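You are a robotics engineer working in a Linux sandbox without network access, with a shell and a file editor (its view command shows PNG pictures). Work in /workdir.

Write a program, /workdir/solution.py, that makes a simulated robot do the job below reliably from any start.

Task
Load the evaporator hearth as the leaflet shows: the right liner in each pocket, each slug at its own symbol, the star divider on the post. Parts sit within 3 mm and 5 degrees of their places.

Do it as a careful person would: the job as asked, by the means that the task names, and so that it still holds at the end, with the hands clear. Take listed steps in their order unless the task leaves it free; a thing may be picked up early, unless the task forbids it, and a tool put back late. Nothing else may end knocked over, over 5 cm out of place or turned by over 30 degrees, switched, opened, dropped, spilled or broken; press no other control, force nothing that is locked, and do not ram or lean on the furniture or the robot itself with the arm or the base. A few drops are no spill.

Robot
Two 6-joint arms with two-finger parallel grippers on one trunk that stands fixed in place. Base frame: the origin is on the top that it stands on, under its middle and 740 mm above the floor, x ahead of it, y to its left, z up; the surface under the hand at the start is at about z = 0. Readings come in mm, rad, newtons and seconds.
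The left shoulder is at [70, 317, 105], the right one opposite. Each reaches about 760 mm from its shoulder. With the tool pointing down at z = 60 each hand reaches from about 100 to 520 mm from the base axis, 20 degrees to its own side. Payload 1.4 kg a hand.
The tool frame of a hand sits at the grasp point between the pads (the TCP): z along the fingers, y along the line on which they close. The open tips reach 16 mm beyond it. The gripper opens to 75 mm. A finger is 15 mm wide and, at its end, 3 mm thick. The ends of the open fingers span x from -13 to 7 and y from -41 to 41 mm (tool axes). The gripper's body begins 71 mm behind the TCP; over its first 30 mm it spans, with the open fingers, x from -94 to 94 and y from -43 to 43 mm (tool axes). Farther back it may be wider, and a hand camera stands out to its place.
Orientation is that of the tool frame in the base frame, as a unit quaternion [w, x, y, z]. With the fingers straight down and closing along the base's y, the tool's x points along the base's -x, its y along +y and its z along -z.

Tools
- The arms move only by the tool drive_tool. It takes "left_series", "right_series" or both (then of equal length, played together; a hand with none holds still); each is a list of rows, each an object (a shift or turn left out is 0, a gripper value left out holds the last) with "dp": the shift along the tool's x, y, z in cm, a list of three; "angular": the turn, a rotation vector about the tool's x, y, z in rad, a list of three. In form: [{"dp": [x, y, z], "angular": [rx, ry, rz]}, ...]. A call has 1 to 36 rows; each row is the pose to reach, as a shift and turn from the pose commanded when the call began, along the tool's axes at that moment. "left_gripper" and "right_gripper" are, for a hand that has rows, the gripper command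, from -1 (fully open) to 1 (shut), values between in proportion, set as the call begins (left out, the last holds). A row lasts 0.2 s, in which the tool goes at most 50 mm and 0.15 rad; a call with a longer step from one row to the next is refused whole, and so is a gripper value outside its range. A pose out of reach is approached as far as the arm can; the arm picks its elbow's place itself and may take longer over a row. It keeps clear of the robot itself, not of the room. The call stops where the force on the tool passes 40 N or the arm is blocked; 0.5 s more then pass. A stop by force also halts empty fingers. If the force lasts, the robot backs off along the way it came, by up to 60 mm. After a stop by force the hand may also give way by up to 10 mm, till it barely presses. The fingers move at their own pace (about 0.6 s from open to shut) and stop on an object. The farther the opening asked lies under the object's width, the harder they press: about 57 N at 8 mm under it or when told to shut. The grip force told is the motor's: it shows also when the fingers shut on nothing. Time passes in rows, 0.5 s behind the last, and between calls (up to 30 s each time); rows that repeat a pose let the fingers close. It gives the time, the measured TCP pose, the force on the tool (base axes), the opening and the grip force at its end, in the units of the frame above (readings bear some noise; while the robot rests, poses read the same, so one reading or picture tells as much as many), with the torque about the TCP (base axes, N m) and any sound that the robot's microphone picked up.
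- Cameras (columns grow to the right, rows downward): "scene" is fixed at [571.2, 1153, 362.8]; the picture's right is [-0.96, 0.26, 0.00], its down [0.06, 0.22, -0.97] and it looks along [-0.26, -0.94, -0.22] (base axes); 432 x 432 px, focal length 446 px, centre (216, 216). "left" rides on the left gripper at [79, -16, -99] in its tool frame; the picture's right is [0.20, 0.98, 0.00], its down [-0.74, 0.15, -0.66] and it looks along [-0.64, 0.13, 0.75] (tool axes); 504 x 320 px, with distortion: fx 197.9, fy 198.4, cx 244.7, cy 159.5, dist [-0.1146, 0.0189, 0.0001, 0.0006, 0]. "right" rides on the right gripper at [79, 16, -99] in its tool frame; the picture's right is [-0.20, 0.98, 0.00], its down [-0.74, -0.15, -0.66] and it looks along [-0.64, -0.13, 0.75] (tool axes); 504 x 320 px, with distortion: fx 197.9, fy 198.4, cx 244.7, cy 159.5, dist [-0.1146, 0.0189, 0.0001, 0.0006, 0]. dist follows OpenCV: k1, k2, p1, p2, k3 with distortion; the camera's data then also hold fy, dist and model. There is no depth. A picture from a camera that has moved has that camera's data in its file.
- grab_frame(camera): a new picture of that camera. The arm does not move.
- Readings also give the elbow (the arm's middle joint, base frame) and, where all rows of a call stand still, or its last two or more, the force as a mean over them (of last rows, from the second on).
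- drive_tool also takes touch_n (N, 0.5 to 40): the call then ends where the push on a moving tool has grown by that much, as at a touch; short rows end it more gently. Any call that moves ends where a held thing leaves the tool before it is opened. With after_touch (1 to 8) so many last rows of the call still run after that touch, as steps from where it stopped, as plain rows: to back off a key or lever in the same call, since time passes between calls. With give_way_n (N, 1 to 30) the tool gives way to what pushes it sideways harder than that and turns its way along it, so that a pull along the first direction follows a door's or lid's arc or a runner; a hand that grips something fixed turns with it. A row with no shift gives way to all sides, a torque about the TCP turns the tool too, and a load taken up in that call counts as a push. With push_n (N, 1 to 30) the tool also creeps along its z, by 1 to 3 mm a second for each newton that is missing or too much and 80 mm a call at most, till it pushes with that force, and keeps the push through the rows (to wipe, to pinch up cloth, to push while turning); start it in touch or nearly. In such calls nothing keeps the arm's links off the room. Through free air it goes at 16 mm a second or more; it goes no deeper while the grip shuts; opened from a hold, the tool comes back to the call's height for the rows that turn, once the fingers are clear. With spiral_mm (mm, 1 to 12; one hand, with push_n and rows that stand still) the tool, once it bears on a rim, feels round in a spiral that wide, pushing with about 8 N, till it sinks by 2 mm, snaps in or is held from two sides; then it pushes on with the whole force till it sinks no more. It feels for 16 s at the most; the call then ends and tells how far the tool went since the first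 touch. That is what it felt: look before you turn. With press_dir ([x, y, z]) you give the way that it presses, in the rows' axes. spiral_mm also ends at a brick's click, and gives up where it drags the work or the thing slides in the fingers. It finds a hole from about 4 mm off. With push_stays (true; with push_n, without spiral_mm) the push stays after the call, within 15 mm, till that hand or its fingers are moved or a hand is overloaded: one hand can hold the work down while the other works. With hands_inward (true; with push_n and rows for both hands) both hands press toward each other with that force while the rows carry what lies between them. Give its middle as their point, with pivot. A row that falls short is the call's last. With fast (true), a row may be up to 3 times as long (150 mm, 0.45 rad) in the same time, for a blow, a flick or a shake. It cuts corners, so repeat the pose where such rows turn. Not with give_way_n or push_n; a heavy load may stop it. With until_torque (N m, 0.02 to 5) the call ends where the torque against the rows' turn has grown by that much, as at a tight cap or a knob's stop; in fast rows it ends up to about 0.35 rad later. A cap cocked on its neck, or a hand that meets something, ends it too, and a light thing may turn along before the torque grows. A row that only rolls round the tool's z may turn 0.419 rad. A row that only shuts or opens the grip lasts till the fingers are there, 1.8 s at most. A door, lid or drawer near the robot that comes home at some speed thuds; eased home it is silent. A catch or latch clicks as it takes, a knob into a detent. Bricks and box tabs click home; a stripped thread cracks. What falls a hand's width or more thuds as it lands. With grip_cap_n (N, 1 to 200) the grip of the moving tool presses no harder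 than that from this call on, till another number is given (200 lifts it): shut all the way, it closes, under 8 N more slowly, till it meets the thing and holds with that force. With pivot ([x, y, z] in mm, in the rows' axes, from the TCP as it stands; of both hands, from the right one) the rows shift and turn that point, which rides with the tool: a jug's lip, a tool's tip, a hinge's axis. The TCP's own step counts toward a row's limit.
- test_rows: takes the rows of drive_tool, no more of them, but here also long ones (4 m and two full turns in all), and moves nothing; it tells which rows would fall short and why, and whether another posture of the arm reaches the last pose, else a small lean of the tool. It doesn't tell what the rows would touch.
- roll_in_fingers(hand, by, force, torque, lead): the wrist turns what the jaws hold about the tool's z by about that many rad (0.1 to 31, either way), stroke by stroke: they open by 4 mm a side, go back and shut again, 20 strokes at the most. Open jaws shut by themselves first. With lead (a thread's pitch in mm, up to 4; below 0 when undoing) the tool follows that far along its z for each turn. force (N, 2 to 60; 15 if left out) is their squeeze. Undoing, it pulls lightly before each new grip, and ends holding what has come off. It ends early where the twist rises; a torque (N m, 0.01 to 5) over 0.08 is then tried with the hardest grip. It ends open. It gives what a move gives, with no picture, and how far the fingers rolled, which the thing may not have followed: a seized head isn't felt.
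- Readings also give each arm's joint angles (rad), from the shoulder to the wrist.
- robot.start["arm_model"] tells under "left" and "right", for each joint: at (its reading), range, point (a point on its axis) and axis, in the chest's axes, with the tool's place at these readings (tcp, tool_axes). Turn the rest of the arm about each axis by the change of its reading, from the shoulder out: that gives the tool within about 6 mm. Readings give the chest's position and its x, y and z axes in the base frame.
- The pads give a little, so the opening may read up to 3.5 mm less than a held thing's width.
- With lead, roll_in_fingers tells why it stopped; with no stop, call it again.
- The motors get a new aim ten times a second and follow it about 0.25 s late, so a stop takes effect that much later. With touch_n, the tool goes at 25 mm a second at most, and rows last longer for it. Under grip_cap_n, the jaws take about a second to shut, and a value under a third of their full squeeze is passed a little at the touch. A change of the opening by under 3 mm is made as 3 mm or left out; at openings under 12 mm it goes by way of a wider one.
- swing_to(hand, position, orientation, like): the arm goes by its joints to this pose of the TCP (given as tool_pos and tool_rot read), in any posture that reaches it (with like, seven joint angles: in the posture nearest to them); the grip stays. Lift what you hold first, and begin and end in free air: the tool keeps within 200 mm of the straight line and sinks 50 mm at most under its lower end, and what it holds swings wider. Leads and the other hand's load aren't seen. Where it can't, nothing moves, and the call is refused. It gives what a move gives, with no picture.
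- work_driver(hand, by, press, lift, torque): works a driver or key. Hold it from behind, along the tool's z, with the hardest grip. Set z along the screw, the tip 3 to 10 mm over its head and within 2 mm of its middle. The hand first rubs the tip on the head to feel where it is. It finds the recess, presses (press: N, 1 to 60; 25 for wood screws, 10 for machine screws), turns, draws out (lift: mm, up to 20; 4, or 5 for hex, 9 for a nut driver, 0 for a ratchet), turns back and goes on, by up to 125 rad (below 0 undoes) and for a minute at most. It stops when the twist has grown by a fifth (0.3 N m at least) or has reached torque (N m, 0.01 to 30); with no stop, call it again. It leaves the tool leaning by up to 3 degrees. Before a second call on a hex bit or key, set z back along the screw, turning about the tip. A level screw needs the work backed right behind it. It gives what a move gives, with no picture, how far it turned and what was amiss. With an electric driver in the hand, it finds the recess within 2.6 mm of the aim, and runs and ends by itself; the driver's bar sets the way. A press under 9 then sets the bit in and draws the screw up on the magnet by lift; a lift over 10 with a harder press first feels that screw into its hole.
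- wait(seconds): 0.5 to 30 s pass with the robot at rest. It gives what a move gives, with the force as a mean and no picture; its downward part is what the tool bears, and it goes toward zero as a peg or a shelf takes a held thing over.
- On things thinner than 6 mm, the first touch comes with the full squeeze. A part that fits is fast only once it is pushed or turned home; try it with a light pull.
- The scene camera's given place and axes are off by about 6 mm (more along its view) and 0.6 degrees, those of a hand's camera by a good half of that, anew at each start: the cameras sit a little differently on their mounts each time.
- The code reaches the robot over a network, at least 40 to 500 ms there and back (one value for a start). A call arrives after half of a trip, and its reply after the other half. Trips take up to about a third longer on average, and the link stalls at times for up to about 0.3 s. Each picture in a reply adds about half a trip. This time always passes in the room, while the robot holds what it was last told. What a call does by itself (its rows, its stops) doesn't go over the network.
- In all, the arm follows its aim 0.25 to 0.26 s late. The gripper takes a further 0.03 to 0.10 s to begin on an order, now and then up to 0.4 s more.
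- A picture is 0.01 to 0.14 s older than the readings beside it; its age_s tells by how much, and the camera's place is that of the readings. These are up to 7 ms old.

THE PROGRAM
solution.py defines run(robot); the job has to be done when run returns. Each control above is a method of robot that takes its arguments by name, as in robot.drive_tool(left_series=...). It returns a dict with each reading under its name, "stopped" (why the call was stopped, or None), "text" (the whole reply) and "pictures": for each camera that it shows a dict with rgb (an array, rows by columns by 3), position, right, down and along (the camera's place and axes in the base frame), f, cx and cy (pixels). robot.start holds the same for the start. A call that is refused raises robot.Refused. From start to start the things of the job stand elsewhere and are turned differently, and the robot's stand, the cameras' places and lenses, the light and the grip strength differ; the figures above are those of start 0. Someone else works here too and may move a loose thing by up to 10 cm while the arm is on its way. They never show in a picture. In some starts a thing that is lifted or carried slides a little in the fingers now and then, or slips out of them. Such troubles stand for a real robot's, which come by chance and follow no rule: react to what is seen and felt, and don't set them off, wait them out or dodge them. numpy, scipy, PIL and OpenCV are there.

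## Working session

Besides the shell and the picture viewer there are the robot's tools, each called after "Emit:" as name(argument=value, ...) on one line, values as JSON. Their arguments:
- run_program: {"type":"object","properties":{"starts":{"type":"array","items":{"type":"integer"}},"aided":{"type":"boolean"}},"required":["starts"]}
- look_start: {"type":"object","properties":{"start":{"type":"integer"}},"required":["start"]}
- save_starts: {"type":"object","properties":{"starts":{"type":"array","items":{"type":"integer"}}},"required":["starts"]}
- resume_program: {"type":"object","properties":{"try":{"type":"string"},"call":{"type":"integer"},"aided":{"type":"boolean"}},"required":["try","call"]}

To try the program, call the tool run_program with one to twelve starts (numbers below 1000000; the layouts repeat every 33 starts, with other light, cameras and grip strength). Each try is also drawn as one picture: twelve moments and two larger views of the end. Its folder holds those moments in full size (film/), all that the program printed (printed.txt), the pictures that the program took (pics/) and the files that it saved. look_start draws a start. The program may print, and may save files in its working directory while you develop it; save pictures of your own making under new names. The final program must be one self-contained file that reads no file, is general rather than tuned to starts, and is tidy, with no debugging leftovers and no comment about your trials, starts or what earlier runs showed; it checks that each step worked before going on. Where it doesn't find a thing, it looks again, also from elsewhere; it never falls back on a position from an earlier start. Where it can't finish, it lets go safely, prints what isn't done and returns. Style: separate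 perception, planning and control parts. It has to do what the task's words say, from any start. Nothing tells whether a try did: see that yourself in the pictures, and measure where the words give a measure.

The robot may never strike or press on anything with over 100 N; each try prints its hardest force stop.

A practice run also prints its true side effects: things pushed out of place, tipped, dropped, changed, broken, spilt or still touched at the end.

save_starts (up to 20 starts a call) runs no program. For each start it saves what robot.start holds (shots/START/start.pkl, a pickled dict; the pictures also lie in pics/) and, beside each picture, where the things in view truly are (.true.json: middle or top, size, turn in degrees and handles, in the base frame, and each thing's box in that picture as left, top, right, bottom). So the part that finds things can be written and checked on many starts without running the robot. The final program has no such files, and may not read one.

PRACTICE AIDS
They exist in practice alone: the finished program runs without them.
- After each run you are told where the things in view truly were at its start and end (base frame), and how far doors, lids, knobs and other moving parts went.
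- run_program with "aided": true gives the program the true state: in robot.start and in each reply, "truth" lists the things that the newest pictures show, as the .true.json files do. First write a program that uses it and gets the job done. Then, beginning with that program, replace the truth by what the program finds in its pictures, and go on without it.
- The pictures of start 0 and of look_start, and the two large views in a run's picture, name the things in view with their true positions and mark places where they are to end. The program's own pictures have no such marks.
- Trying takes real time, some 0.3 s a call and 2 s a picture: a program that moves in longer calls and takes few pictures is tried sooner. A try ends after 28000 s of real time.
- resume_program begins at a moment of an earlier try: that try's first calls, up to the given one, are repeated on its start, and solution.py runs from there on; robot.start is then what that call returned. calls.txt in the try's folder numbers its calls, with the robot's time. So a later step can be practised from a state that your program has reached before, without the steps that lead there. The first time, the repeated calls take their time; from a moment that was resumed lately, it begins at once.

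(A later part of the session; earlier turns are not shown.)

Emit:
run_program(starts=[3,55,58,52], aided=true)

```text
start 3: the program ran to its end; ended at 246 s after 141 calls; force stops 0; side effects: none; picture: runs/012_start3/film.png
truly, at the start (base frame, mm): molybdenum liner middle [474.0, 395.0, 16.0], turned -123.0 degrees; gold slug middle [208.0, -33.0, 16.0], turned -105.0 degrees; graphite liner middle [454.0, 492.0, 16.0], turned -123.0 degrees; titanium slug middle [201.0, 54.0, 16.0], turned -141.0 degrees; alumina liner middle [377.0, 375.0, 16.0], turned -123.0 degrees; germanium slug middle [288.0, 61.0, 16.0], turned -123.0 degrees; graphite liner middle [435.0, 336.0, 16.0], turned -123.0 degrees; aluminium slug middle [161.0, 7.0, 16.0], turned -132.0 degrees; molybdenum liner middle [415.0, 433.0, 16.0], turned -123.0 degrees; copper slug middle [241.0, 101.0, 16.0], turned -150.0 degrees; graphite liner middle [512.0, 453.0, 16.0], turned -123.0 degrees; silica slug middle [248.0, 14.0, 16.0], turned -114.0 degrees; star divider middle [296.0, -181.0, 23.0], turned 65.0 degrees; liner tray middle [444.0, 414.0, 6.0], turned -123.0 degrees; slug tray middle [224.0, 34.0, 6.0], turned -130.0 degrees; leaflet middle [598.0, 27.0, 133.0], turned -122.0 degrees
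truly, at the end (base frame, mm): molybdenum liner middle [474.0, 395.0, 16.0], turned -123.0 degrees; gold slug middle [208.0, -33.0, 16.0], turned -105.0 degrees; graphite liner middle [318.0, 184.0, 53.0], turned -169.0 degrees; titanium slug middle [201.0, 54.0, 16.0], turned -141.0 degrees; alumina liner middle [354.0, 148.0, 53.0], turned -168.0 degrees; germanium slug middle [288.0, 61.0, 16.0], turned -123.0 degrees; graphite liner middle [404.0, 161.0, 53.0], turned -157.0 degrees; aluminium slug middle [161.0, 7.0, 16.0], turned -132.0 degrees; molybdenum liner middle [418.0, 212.0, 53.0], turned -155.0 degrees; copper slug middle [241.0, 101.0, 16.0], turned -150.0 degrees; silica slug middle [248.0, 14.0, 16.0], turned -114.0 degrees; star divider middle [296.0, -181.0, 23.0], turned 65.0 degrees; liner tray middle [444.0, 414.0, 6.0], turned -123.0 degrees; glove box middle [-60.0, -647.0, 35.0], turned -131.0 degrees; leaflet middle [598.0, 27.0, 133.0], turned -122.0 degrees; wipe pack middle [866.0, 279.0, 23.0], turned -140.0 degrees
stock: ['divider', 'alumina', 'graphite', 'graphite', 'graphite', 'molybdenum', 'molybdenum']
the molybdenum liner isn't where it was 0.46 graphite
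stock: ['divider', 'molybdenum']
the molybdenum liner isn't where it was 0.52 graphite
Traceback (most recent call last):
  File "solution.py", line 1370, in run
    Job(robot).run()
    ~~~~~~~~~~~~~~^^
  File "solution.py", line 1363, in run
    self.place(arm, symbol)
    ~~~~~~~~~~^^^^^^^^^^^^^
  File "solution.py", line 1321, in place
    kind, shape = arm.load.kind, shape_of(arm.load.kind)
                  ^^^^^^^^^^^^^
AttributeError: 'NoneType' object has no attribute 'kind'

start 55: the program ran to its end; ended at 80 s after 43 calls; force stops 0; side effects: hearth liner1 is still touched; picture: runs/012_start55/film.png
truly, at the start (base frame, mm): molybdenum liner middle [547.0, 401.0, 16.0], turned -127.0 degrees; gold slug middle [127.0, 35.0, 16.0], turned -121.0 degrees; graphite liner middle [534.0, 499.0, 16.0], turned -127.0 degrees; titanium slug middle [144.0, 121.0, 16.0], turned -157.0 degrees; alumina liner middle [449.0, 388.0, 16.0], turned -127.0 degrees; germanium slug middle [230.0, 105.0, 16.0], turned -139.0 degrees; graphite liner middle [505.0, 346.0, 16.0], turned -127.0 degrees; aluminium slug middle [92.0, 86.0, 16.0], turned -148.0 degrees; molybdenum liner middle [492.0, 444.0, 16.0], turned -127.0 degrees; copper slug middle [195.0, 156.0, 16.0], turned -166.0 degrees; graphite liner middle [590.0, 457.0, 16.0], turned -127.0 degrees; silica slug middle [178.0, 70.0, 16.0], turned -130.0 degrees; star divider middle [250.0, -84.0, 23.0], turned -135.0 degrees; liner tray middle [520.0, 423.0, 6.0], turned -127.0 degrees; slug tray middle [161.0, 95.0, 6.0], turned -146.0 degrees; leaflet middle [617.0, 35.0, 133.0], turned -135.0 degrees
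truly, at the end (base frame, mm): molybdenum liner middle [547.0, 401.0, 16.0], turned -127.0 degrees; gold slug middle [127.0, 35.0, 16.0], turned -121.0 degrees; graphite liner middle [534.0, 499.0, 16.0], turned -127.0 degrees; titanium slug middle [144.0, 121.0, 16.0], turned -157.0 degrees; alumina liner middle [449.0, 388.0, 16.0], turned -127.0 degrees; germanium slug middle [230.0, 105.0, 16.0], turned -139.0 degrees; aluminium slug middle [92.0, 86.0, 16.0], turned -148.0 degrees; molybdenum liner middle [492.0, 444.0, 16.0], turned -127.0 degrees; copper slug middle [195.0, 156.0, 16.0], turned -166.0 degrees; graphite liner middle [590.0, 457.0, 16.0], turned -127.0 degrees; silica slug middle [178.0, 70.0, 16.0], turned -130.0 degrees; star divider middle [250.0, -84.0, 23.0], turned -135.0 degrees; liner tray middle [520.0, 423.0, 6.0], turned -127.0 degrees; glove box middle [-60.0, -647.0, 35.0], turned -131.0 degrees; wipe pack middle [866.0, 279.0, 23.0], turned -140.0 degrees
stock: ['divider', 'alumina', 'graphite', 'graphite', 'graphite', 'molybdenum', 'molybdenum']
the graphite liner isn't where it was 0.42 graphite
the graphite liner isn't where it was 0.44 graphite
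Traceback (most recent call last):
  File "solution.py", line 1370, in run
    Job(robot).run()
    ~~~~~~~~~~~~~~^^
  File "solution.py", line 1363, in run
    self.place(arm, symbol)
    ~~~~~~~~~~^^^^^^^^^^^^^
  File "solution.py", line 1321, in place
    kind, shape = arm.load.kind, shape_of(arm.load.kind)
                  ^^^^^^^^^^^^^
AttributeError: 'NoneType' object has no attribute 'kind'

start 58: the program ran to its end; ended at 85 s after 47 calls; force stops 0; side effects: none; picture: runs/012_start58/film.png
truly, at the start (base frame, mm): molybdenum liner middle [511.0, 447.0, 16.0], turned -127.0 degrees; gold slug middle [173.0, 79.0, 16.0], turned -78.0 degrees; graphite liner middle [497.0, 545.0, 16.0], turned -127.0 degrees; titanium slug middle [126.0, 153.0, 16.0], turned -114.0 degrees; alumina liner middle [413.0, 433.0, 16.0], turned -127.0 degrees; germanium slug middle [200.0, 200.0, 16.0], turned -96.0 degrees; graphite liner middle [469.0, 391.0, 16.0], turned -127.0 degrees; aluminium slug middle [113.0, 93.0, 16.0], turned -105.0 degrees; molybdenum liner middle [455.0, 489.0, 16.0], turned -127.0 degrees; copper slug middle [140.0, 214.0, 16.0], turned -123.0 degrees; graphite liner middle [553.0, 503.0, 16.0], turned -127.0 degrees; silica slug middle [187.0, 139.0, 16.0], turned -87.0 degrees; star divider middle [277.0, -140.0, 23.0], turned -77.0 degrees; leaflet middle [619.0, 32.0, 133.0], turned -132.0 degrees; liner tray middle [483.0, 468.0, 6.0], turned -127.0 degrees; slug tray middle [156.0, 146.0, 6.0], turned -103.0 degrees
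truly, at the end (base frame, mm): molybdenum liner middle [511.0, 447.0, 16.0], turned -127.0 degrees; gold slug middle [173.0, 79.0, 16.0], turned -78.0 degrees; graphite liner middle [497.0, 545.0, 16.0], turned -127.0 degrees; titanium slug middle [126.0, 153.0, 16.0], turned -114.0 degrees; alumina liner middle [413.0, 433.0, 16.0], turned -127.0 degrees; germanium slug middle [200.0, 200.0, 16.0], turned -96.0 degrees; graphite liner middle [404.0, 161.0, 53.0], turned -158.0 degrees; aluminium slug middle [113.0, 93.0, 16.0], turned -105.0 degrees; molybdenum liner middle [455.0, 489.0, 16.0], turned -127.0 degrees; copper slug middle [140.0, 214.0, 16.0], turned -123.0 degrees; graphite liner middle [553.0, 503.0, 16.0], turned -127.0 degrees; silica slug middle [187.0, 139.0, 16.0], turned -87.0 degrees; star divider middle [277.0, -140.0, 23.0], turned -77.0 degrees; glove box middle [-60.0, -647.0, 35.0], turned -131.0 degrees; leaflet middle [619.0, 32.0, 133.0], turned -132.0 degrees; slug tray middle [156.0, 146.0, 6.0], turned -103.0 degrees
stock: ['divider', 'alumina', 'graphite', 'graphite', 'graphite', 'molybdenum', 'molybdenum']
Traceback (most recent call last):
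  File "solution.py", line 1096, in send
    reply = self.robot.drive_tool(**{f"{self.hand}_series": rows}, **options)
Refused: row 12 steps farther than a row can; nothing moved

start 52: the program ran to its end; ended at 116 s after 57 calls; force stops 0; side effects: hearth liner5 is still touched; picture: runs/012_start52/film.png
truly, at the start (base frame, mm): molybdenum liner middle [314.0, 546.0, 16.0], turned -87.0 degrees; gold slug middle [181.0, 5.0, 16.0], turned -91.0 degrees; graphite liner middle [241.0, 613.0, 16.0], turned -87.0 degrees; titanium slug middle [152.0, 88.0, 16.0], turned -127.0 degrees; alumina liner middle [247.0, 473.0, 16.0], turned -87.0 degrees; germanium slug middle [235.0, 117.0, 16.0], turned -109.0 degrees; graphite liner middle [317.0, 476.0, 16.0], turned -87.0 degrees; aluminium slug middle [125.0, 32.0, 16.0], turned -118.0 degrees; molybdenum liner middle [244.0, 543.0, 16.0], turned -87.0 degrees; copper slug middle [179.0, 144.0, 16.0], turned -136.0 degrees; graphite liner middle [310.0, 616.0, 16.0], turned -87.0 degrees; silica slug middle [208.0, 61.0, 16.0], turned -100.0 degrees; star divider middle [479.0, -32.0, 23.0], turned -70.0 degrees; liner tray middle [279.0, 544.0, 6.0], turned -87.0 degrees; glove box middle [515.0, -600.0, 35.0], turned -86.0 degrees; leaflet middle [498.0, 337.0, 133.0], turned -92.0 degrees
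truly, at the end (base frame, mm): molybdenum liner middle [314.0, 546.0, 16.0], turned -87.0 degrees; gold slug middle [181.0, 5.0, 16.0], turned -91.0 degrees; graphite liner middle [240.0, 613.0, 16.0], turned -87.0 degrees; titanium slug middle [152.0, 88.0, 16.0], turned -127.0 degrees; alumina liner middle [247.0, 473.0, 16.0], turned -87.0 degrees; germanium slug middle [235.0, 117.0, 16.0], turned -109.0 degrees; aluminium slug middle [125.0, 32.0, 16.0], turned -118.0 degrees; molybdenum liner middle [244.0, 543.0, 16.0], turned -87.0 degrees; copper slug middle [179.0, 144.0, 16.0], turned -136.0 degrees; graphite liner middle [310.0, 616.0, 16.0], turned -87.0 degrees; silica slug middle [208.0, 61.0, 16.0], turned -100.0 degrees; star divider middle [479.0, -32.0, 23.0], turned -70.0 degrees; liner tray middle [279.0, 544.0, 6.0], turned -87.0 degrees; wipe pack middle [515.0, 710.0, 23.0], turned -95.0 degrees; swab tub middle [515.0, 850.0, 69.0], turned -90.0 degrees; leaflet middle [498.0, 337.0, 133.0], turned -92.0 degrees
stock: ['divider', 'graphite', 'graphite', 'alumina', 'graphite', 'molybdenum', 'molybdenum']
the graphite liner isn't where it was 0.42 graphite
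the graphite liner isn't where it was 0.35 graphite
Traceback (most recent call last):
  File "solution.py", line 1370, in run
    Job(robot).run()
    ~~~~~~~~~~~~~~^^
  File "solution.py", line 1363, in run
    self.place(arm, symbol)
    ~~~~~~~~~~^^^^^^^^^^^^^
  File "solution.py", line 1321, in place
    kind, shape = arm.load.kind, shape_of(arm.load.kind)
                  ^^^^^^^^^^^^^
AttributeError: 'NoneType' object has no attribute 'kind'
```

```bash
cd /workdir && wc -l src/*.py dev/*.py dev/*.sh && cat src/00_head.py src/10_view.py src/15_plan_view.py
```

```text
   143 src/00_head.py
   197 src/10_view.py
    87 src/15_plan_view.py
    70 src/20_hearth.py
    84 src/22_around.py
   155 src/24_parts.py
   250 src/30_plan.py
   165 src/40_arm.py
   219 src/50_job.py
    80 dev/base.py
   118 dev/core.py
    34 dev/e1.py
    62 dev/e2.py
    27 dev/e3.py
    42 dev/e4.py
     9 dev/ed.py
    20 dev/f1.py
    57 dev/f2.py
    71 dev/lib.py
    20 dev/m1.py
    62 dev/m2.py
    43 dev/m3.py
    36 dev/m4.py
    16 dev/mont.py
    62 dev/trace.py
    12 dev/v.py
     2 dev/z.py
     3 dev/o.sh
  2146 total
"""Loads the evaporator hearth: six liners, six slugs and the star divider.

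The arm's readings are only good to some millimetres and degrees, so every pick and every
placement is steered by the hand's camera, which sees fingers, part and target in one picture.
Lengths are in mm, angles in rad, poses are 4 x 4 matrices in the base frame.
"""

import itertools
from dataclasses import dataclass, field

import cv2
import numpy as np
from scipy.spatial.transform import Rotation

# ======================================================================================
# The job and its things
# ======================================================================================

SYMBOLS = ("Au", "Ti", "Ge", "Al", "Cu", "SiO2")  # anticlockwise round the hearth
LINERS = ("graphite", "alumina", "molybdenum")
LEAFLET_STEPS = (  # (part, symbol of its pocket), in the leaflet's order; the divider follows
    ("graphite", "Al"), ("graphite", "Ti"), ("graphite", "SiO2"),
    ("alumina", "Ge"), ("molybdenum", "Cu"), ("molybdenum", "Au"),
    ("Ge", "Ge"), ("Ti", "Ti"), ("Au", "Au"),
    ("Al", "Al"), ("Cu", "Cu"), ("SiO2", "SiO2"),
)

HEARTH_RADIUS, HEARTH_TOP = 88.0, 56.0
POCKET_RING, POCKET_RADIUS, POCKET_FLOOR = 52.0, 18.5, 41.0
LABEL_INNER, LABEL_OUTER, LABEL_WIDTH = 74.5, 86.5, 24.0
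POST_RADIUS, POST_TOP = 7.5, 72.0
TRAY_SIZES = {"liner": (230.0, 160.0), "slug": (200.0, 140.0)}
TRAY_FLOOR, TRAY_RIM = 4.0, 12.0
LINER_BORE = 15.6
BLADE_REACH, BLADE_HEIGHT, BLADE_THICKNESS = 70.0, 17.5, 2.8
HUB_RADIUS, KNOB_RADIUS = 13.0, 10.0
LEAFLET_WIDTH, LEAFLET_DEPTH, LEAFLET_HEIGHT, LEAFLET_LEAN = 420.0, 193.0, 265.0, 0.47


@dataclass(frozen=True)
class Shape:
    """A kind of part. Its frame sits at the middle of its foot."""

    name: str
    radius: float  # where it is gripped
    foot: float  # radius of its foot
    height: float
    seat: float  # height of its foot in the loaded hearth
    bite: float  # how far the fingertips reach below its top


LINER = Shape("liner", 19.0, 14.0, 23.0, POCKET_FLOOR, 8.0)
SLUG = Shape("slug", 15.0, 10.5, 24.0, POCKET_FLOOR + 4.0, 8.0)
DIVIDER = Shape("divider", 11.0, HUB_RADIUS, 46.0, HEARTH_TOP, 13.0)


def shape_of(kind):
    return LINER if kind in LINERS else SLUG if kind in SYMBOLS else DIVIDER


class Trouble(Exception):
    """A step did not work."""


# ======================================================================================
# Geometry
# ======================================================================================

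UP = np.array([0.0, 0.0, 1.0])
SIXTH = np.pi / 3


def turn(vector):
    return cv2.Rodrigues(np.asarray(vector, float))[0]


def turn_z(angle):
    return turn(angle * UP)


def turn_vector(axes):
    return Rotation.from_matrix(axes).as_rotvec()


def frame(axes, origin):
    pose = np.eye(4)
    pose[:3, :3], pose[:3, 3] = axes, origin
    return pose


def standing(place, yaw=0.0, height=0.0):
    """The pose of an upright thing."""
    return frame(turn_z(yaw), [place[0], place[1], height])


def shifted(pose, shift):
    return frame(pose[:3, :3], pose[:3, 3] + shift)


def inverse(pose):
    return frame(pose[:3, :3].T, -pose[:3, :3].T @ pose[:3, 3])


def carry(pose, points):
    return np.asarray(points) @ pose[:3, :3].T + pose[:3, 3]


def unit(vectors):
    return vectors / (np.linalg.norm(vectors, axis=-1, keepdims=True) + 1e-12)


def direction(angle):
    return np.stack([np.cos(angle), np.sin(angle)], -1)


def wrap(angle, period=2 * np.pi):
    return (angle + period / 2) % period - period / 2


def yaw_of(pose):
    return np.arctan2(pose[1, 0] - pose[0, 1], pose[0, 0] + pose[1, 1])


def tilt_of(pose):
    return np.arccos(np.clip(pose[2, 2], -1.0, 1.0))


def apart(one, other):
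    """The distance between two poses, seen from above."""
    return np.linalg.norm(one[:2, 3] - other[:2, 3])


def grid(reach, step, first=(1.0, 0.0, 0.0), second=(0.0, 1.0, 0.0)):
    """Shifts that fill a square spanned by two directions."""
    steps = np.arange(-round(reach / step), round(reach / step) + 1) * step
    return np.array(list(itertools.product(steps, steps))) @ np.array([first, second])


def pocket_place(symbol):
    """The middle of a pocket in the hearth's frame."""
    return POCKET_RING * direction(SYMBOLS.index(symbol) * SIXTH)


# ======================================================================================
# Perception: outlines and their fit to a picture
# ======================================================================================
# An outline has one row for each point on an edge: its place, the edge's direction (the thing
# lies to the left, seen from the camera) and the tint that the thing has more of than its ground.

ANY = np.zeros(3)
BRIGHT = np.full(3, 0.58)
BLUISH = np.array([-1.4, 0.0, 1.4])


def ring(radius, height, tint=ANY, centre=(0.0, 0.0), count=48):
    out = direction(np.arange(count) * 2 * np.pi / count)
    flat = np.zeros(count)
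    return np.c_[centre + radius * out, flat + height, -out[:, 1], out[:, 0], flat, np.tile(tint, (count, 1))]


def stroke(start, end, count, tint=ANY):
    start, end = np.asarray(start, float), np.asarray(end, float)
    share = (np.arange(count)[:, None] + 1) / (count + 1)
    return np.c_[start + share * (end - start), np.tile(np.r_[unit(end - start), tint], (count, 1))]


def moved(pose, outline):
    return np.c_[carry(pose, outline[:, :3]), outline[:, 3:6] @ pose[:3, :3].T, outline[:, 6:]]


def facing(outline, eye):
    """For level edges: the sine of the angle at which the wall under each point shows to the eye."""
    return np.sum(np.cross(outline[:, 3:6], UP) * unit(eye - outline[:, :3]), axis=1)


@dataclass
class Fit:
    motion: np.ndarray  # takes the outline to where the picture shows it
    quality: float  # share of the visible points that lie on a clear edge
    seen: float  # share of the points that are visible
    spread: np.ndarray  # standard deviations of shift and turn


class View:
    """A picture and the pose of the camera that took it."""

    def __init__(self, picture, pose, balance=1.0):
        self.pose = pose
        self.rgb = (np.asarray(picture["rgb"]) * balance / 255).astype(np.float32)
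        self.focal = np.array([picture["f"], picture.get("fy", picture["f"])])
        self.middle = np.array([picture["cx"], picture["cy"]])
        self.distortion = np.array(picture.get("dist", np.zeros(5)), float)
        smooth = cv2.GaussianBlur(self.rgb, (0, 0), 0.6)
        self.slopes = [cv2.Scharr(smooth, -1, *order, scale=1 / 32) for order in ((1, 0), (0, 1))]
        self.free = np.zeros(self.rgb.shape[:2], np.uint8)
        self.free[2:-2, 2:-2] = 1

    @property
    def eye(self):
        return self.pose[:3, 3]

    def pixels(self, points):
        local = (np.asarray(points) - self.eye) @ self.pose[:3, :3]
        depth = np.maximum(local[..., 2], 0.3 * np.linalg.norm(local, axis=-1))
        x, y = local[..., 0] / depth, local[..., 1] / depth
        k1, k2, p1, p2, _ = self.distortion
        r2 = x * x + y * y
        gain = 1 + k1 * r2 + k2 * r2 * r2
        bent = np.stack([x * gain + 2 * p1 * x * y + p2 * (r2 + 2 * x * x),
                         y * gain + p1 * (r2 + 2 * y * y) + 2 * p2 * x * y], -1)
        return bent * self.focal + self.middle

    @staticmethod
    def sample(image, pixels, mode=cv2.INTER_LINEAR):
        return cv2.remap(image, pixels.astype(np.float32), None, mode)

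    def colours(self, points):
        """The colours at a table of points, and whether each is in sight."""
        pixels = self.pixels(points)
        return self.sample(self.rgb, pixels), self.sample(self.free, pixels, cv2.INTER_NEAREST) > 0

    def plan(self, pose, reach, step):
        """The picture redrawn on the x-y plane of a pose: colours, visibility and places."""
        x, y = (np.arange(-r, r + step / 2, step) for r in np.broadcast_to(reach, 2))
        places = carry(pose, np.dstack([*np.meshgrid(x, y), np.zeros((len(y), len(x)))]))
        return (*self.colours(places), places)

    def hide(self, corners, margin=2):
        """Marks what lies behind a convex body as out of sight."""
        hull = cv2.convexHull(np.round(self.pixels(corners)).astype(np.int32))
        cv2.fillConvexPoly(self.free, hull, 0)
        cv2.polylines(self.free, [hull], True, 0, 2 * margin - 1)

    def trace(self, outline):
        """Where an outline's points show, and their outward normals in the picture."""
        at = self.pixels(outline[:, :3])
        along = unit(self.pixels(outline[:, :3] + 0.1 * outline[:, 3:6]) - at)
        return at, np.c_[-along[:, 1], along[:, 0]]

    def strength(self, pixels, normal, tint):
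        """How steeply the colour changes across each edge, at several pixels for each."""
        slope = sum(self.sample(image, pixels, cv2.INTER_CUBIC) * normal[:, axis, None, None]
                    for axis, image in enumerate(self.slopes))
        signed = np.maximum(-np.einsum("nkc,nc->nk", slope, tint), 0.0)
        return np.where(tint.any(1)[:, None], signed, np.linalg.norm(slope, axis=2))

    def search(self, outline, shifts):
        """The shift that lays an outline best on the picture's edges, and its score."""
        _, normal = self.trace(outline)
        pixels = self.pixels(outline[:, None, :3] + shifts)
        across = self.strength(pixels, normal, outline[:, 6:]) ** 2
        along = self.strength(pixels, normal[:, ::-1] * [1, -1], 0 * outline[:, 6:]) ** 2
        free = self.sample(self.free, pixels, cv2.INTER_NEAREST)
        score = (free * across / (across + 4 * along + 0.03 ** 2)).sum(0) / (free.sum(0) + 0.1 * len(outline))
        best = np.argmax(score - 0.002 * np.linalg.norm(shifts, axis=1))
        return shifts[best], score[best]

    def edges(self, at, normal, tint, reach):
        """For each point: how far off the nearest clear edge is, its weight, and whether it is in sight."""
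        steps = np.arange(-reach - 0.5, reach + 0.51, 0.5)
        pixels = at[:, None] + normal[:, None] * steps[:, None]
        strength = self.strength(pixels, normal, tint)
        free = self.sample(self.free, pixels, cv2.INTER_NEAREST) > 0
        before, here, after = strength[:, :-2], strength[:, 1:-1], strength[:, 2:]
        peak = (here >= before) & (here > after) & (here > 0.01) & free[:, 1:-1]
        best = np.argmax(peak * here * np.exp(-(steps[1:-1] / reach) ** 2), axis=1)
        before, here, after, peak = (a[np.arange(len(at)), best] for a in (before, here, after, peak))
        offset = steps[best + 1] + peak * 0.25 * (after - before) / (np.abs(2 * here - before - after) + 1e-9)
        seen = free[:, len(steps) // 2]
        return offset, seen * peak * here ** 2 / (here ** 2 + 0.03 ** 2), seen

    def fit(self, outline, pivot, spread, reaches=(3, 2, 1.5, 1.5)):
        """Moves an outline onto the edges; spread says how freely it shifts and turns in the pivot's axes."""
        local = moved(inverse(pivot), outline)
        prior = np.diag(1 / np.square(spread))
        step = np.zeros(6)
        for reach in reaches:
            pose = pivot @ frame(turn(step[3:]), step[:3])
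            placed = moved(pose, local)
            at, normal = self.trace(placed)
            offset, weight, seen = self.edges(at, normal, local[:, 6:], reach)
            by_shift = np.stack([10 * np.sum((self.pixels(placed[:, :3] + 0.1 * axis) - at) * normal, axis=1)
                                 for axis in pose[:3, :3].T], axis=1)
            slope = np.c_[by_shift, np.cross(local[:, :3], by_shift)]
            change = np.zeros(6)
            for width in np.array([1.0, 0.7, 0.5, 0.4]) * reach:
                trust = weight / (1 + ((offset - slope @ change) / width) ** 2) ** 2 / (0.5 * reach) ** 2
                information = slope.T @ (trust[:, None] * slope) + prior
                change = np.linalg.solve(information, slope.T @ (trust * offset) - prior @ step)
            step += change
        agreeing = weight * (np.abs(offset - slope @ change) < 1.0)
        return Fit(pivot @ frame(turn(step[3:]), step[:3]) @ inverse(pivot), agreeing.sum() / max(seen.sum(), 1),
                   seen.mean(), np.sqrt(np.diag(np.linalg.inv(information))))


# ======================================================================================
# Perception: the hand in its own camera
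# ======================================================================================

FINGER_END = 14.1


def finger_corners(side, opening):
    """The corners of both fingers' silhouettes in the tool frame; side is 1 for the left hand, else -1."""
    end = [[-7.4, 0, FINGER_END], [5.6, 0, FINGER_END], [5.6, 2.7, FINGER_END], [5.6, 7.5, -12.6], [5.6, 23.2, -50.1]]
    near = np.array([[-49.9, 1.4, -45], *end, [5.6, 25.8, -61.9], [-40, 25.8, -61.9]])
    far = np.array([[-49.9, 0.0, -45], *end, [5.6, 23.0, -70.5], [-20, 23.0, -70.5]])
    return [(corners + [0, opening / 2, 0]) * [1, sign, 1] for corners, sign in ((near, -side), (far, side))]


def nominal_mount(side):
    axes = np.array([[0.2025, -0.7386, -0.643], [0.9793, 0.1527, 0.133], [0.0, -0.6566, 0.7543]])
    mirrored = np.diag([1, side, 1]) @ axes @ np.diag([side, 1, 1])
    return frame(turn(turn_vector(mirrored)), [78.6, -16.1 * side, -99.5])


def find_mount(picture, side, opening):
    """The camera's true pose in the tool frame, from where it sees the fingers; None if it can't."""
    view = View(picture, nominal_mount(side))
    outline = np.vstack([stroke(*(start, end)[::sign], count, -BRIGHT)
                         for corners, sign in zip(finger_corners(side, opening), (side, -side))
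                         for start, end, count in zip(corners, corners[1:], (14, 2, 2, 5, 12, 3, 5))])
    fit = view.fit(outline, view.pose, [2.5, 2.5, 5, 0.004, 0.004, 0.004], (18, 14, 10, 6, 4, 2, 1.5, 1, 1))
    return inverse(fit.motion) @ view.pose if fit.quality > 0.6 else None


def hide_hand(view, tool, side, opening):
    for corners in finger_corners(side, opening):
        view.hide(carry(tool, corners[:5]))
        view.hide(carry(tool, corners[[0, 4, 5, 6, 7]]))
    view.hide(carry(tool, list(itertools.product((-90, 6), (-60, 0, 60), (-66, -130)))))


def find_balance(pictures):
    """Gains that take the colour cast out of a camera's pictures of a mostly grey room."""
    colours = np.vstack([np.asarray(picture["rgb"])[::4, ::4].reshape(-1, 3) for picture in pictures]).astype(float)
    colours = colours[(colours.min(1) > 70) & (colours.max(1) < 245)]
    return 1 / np.median(colours / colours.mean(1, keepdims=True), axis=0)


# ======================================================================================
# Perception: searching a level plane
# ======================================================================================


def warmth(colours):
    """Above 0 for copper, below 0 for the blue of the trays."""
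    return (colours[..., 0] - colours[..., 2]) / (colours.sum(-1) + 0.15)


class Chart:
    """A picture redrawn from above on a level plane, where flat outlines keep their shape."""

    def __init__(self, view, middle, height, reach, step):
        self.step = step
        self.colours, seen, self.places = view.plan(standing(middle, 0.0, height), reach, step)
        self.seen = cv2.erode(seen.astype(np.float32), np.ones((3, 3)))
        smooth = cv2.GaussianBlur(self.colours, (0, 0), 0.8)
        x, y = (cv2.Scharr(smooth, -1, *order, scale=1 / 32) for order in ((1, 0), (0, 1)))
        weight = self.seen / ((x * x + y * y).sum(2) + 0.015 ** 2)
        self.grain = [(x * x - y * y).sum(2) * weight, 2 * (x * y).sum(2) * weight]

    def gather(self, image, offsets, weights=1.0):
        """For each place, the weighted sum of an image at offsets from it."""
        cells = np.round(offsets[:, :2] / self.step).astype(int)
        half = np.abs(cells).max()
        kernel = np.zeros((2 * half + 1, 2 * half + 1), np.float32)
        np.add.at(kernel, (half + cells[:, 1], half + cells[:, 0]), weights)
        return cv2.filter2D(image.astype(np.float32), -1, kernel, borderType=cv2.BORDER_CONSTANT)

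    def visible(self, offsets):
        return 0.85 * self.gather(self.seen, offsets) + 0.15 * len(offsets)

    def cover(self, image, offsets):
        """For each place, the mean of an image over those offsets that are in sight."""
        return self.gather(image * self.seen, offsets) / self.visible(offsets)

    def match(self, outline):
        """For each place, how well the edges run along an outline laid there (1 at best)."""
        x, y = outline[:, 3], outline[:, 4]
        total = self.gather(self.grain[0], outline, y * y - x * x) + self.gather(self.grain[1], outline, -2 * x * y)
        return total / self.visible(outline)

    def best(self, outline, yaws, bonus=0.0):
        """The score and the upright pose at which an outline matches best."""
        scores = np.array([self.match(moved(standing((0, 0), yaw), outline)) + bonus for yaw in yaws])
        index, row, column = np.unravel_index(scores.argmax(), scores.shape)
        return scores.max(), standing(self.places[row, column], yaws[index])


def disc(radius, step):
    offsets = grid(radius, step)
    return offsets[np.linalg.norm(offsets, axis=1) <= radius]


def unhidden(outline, eye, drums):
    """The points of an outline that no upright drum (x, y, radius, top) hides from the eye."""
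    for x, y, radius, top in drums:
        start, height = outline[:, :2] - (x, y), outline[:, 2]
        way = (eye[:2] - outline[:, :2]) * ((top - height) / (eye[2] - height))[:, None]
        share = np.clip(-np.sum(start * way, axis=1) / (np.sum(way * way, axis=1) + 1e-9), 0, 1)
        outline = outline[(height > top - 0.5) | (np.linalg.norm(start + share[:, None] * way, axis=1) > radius + 1.5)]
    return outline


def level(arm, view, pose, outline, slack, reaches=(3, 2, 1.5, 1.5)):
    """Fits the outline of a thing that stands on the bench and learns the hand's height and lean from it.

    The thing is sought within slack of its pose. Returns its new pose, or None if it isn't there.
    """
    placed = moved(pose, outline)
    shift, _ = view.search(placed, grid(slack, max(1.0, slack / 10)))
    thought = view.pose @ inverse(arm.mount)
    tool = thought[:3, 3]
    fit = view.fit(moved(shifted(pose, shift), outline), frame(np.eye(3), tool), [15, 15, *arm.doubt, 0.06], reaches)
    if fit.quality < 0.4 or fit.seen < 0.2:
        return None
    found = fit.motion @ shifted(pose, shift)
    righting = turn(np.cross(found[:3, 2], UP))
    mend = frame(righting, tool - righting @ tool)
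    mend[2, 3] -= (mend @ found)[2, 3]
    arm.believe(thought, mend @ thought, fit.spread[2:5])
    view.pose = mend @ view.pose
    level.fit = fit
    return mend @ found
```

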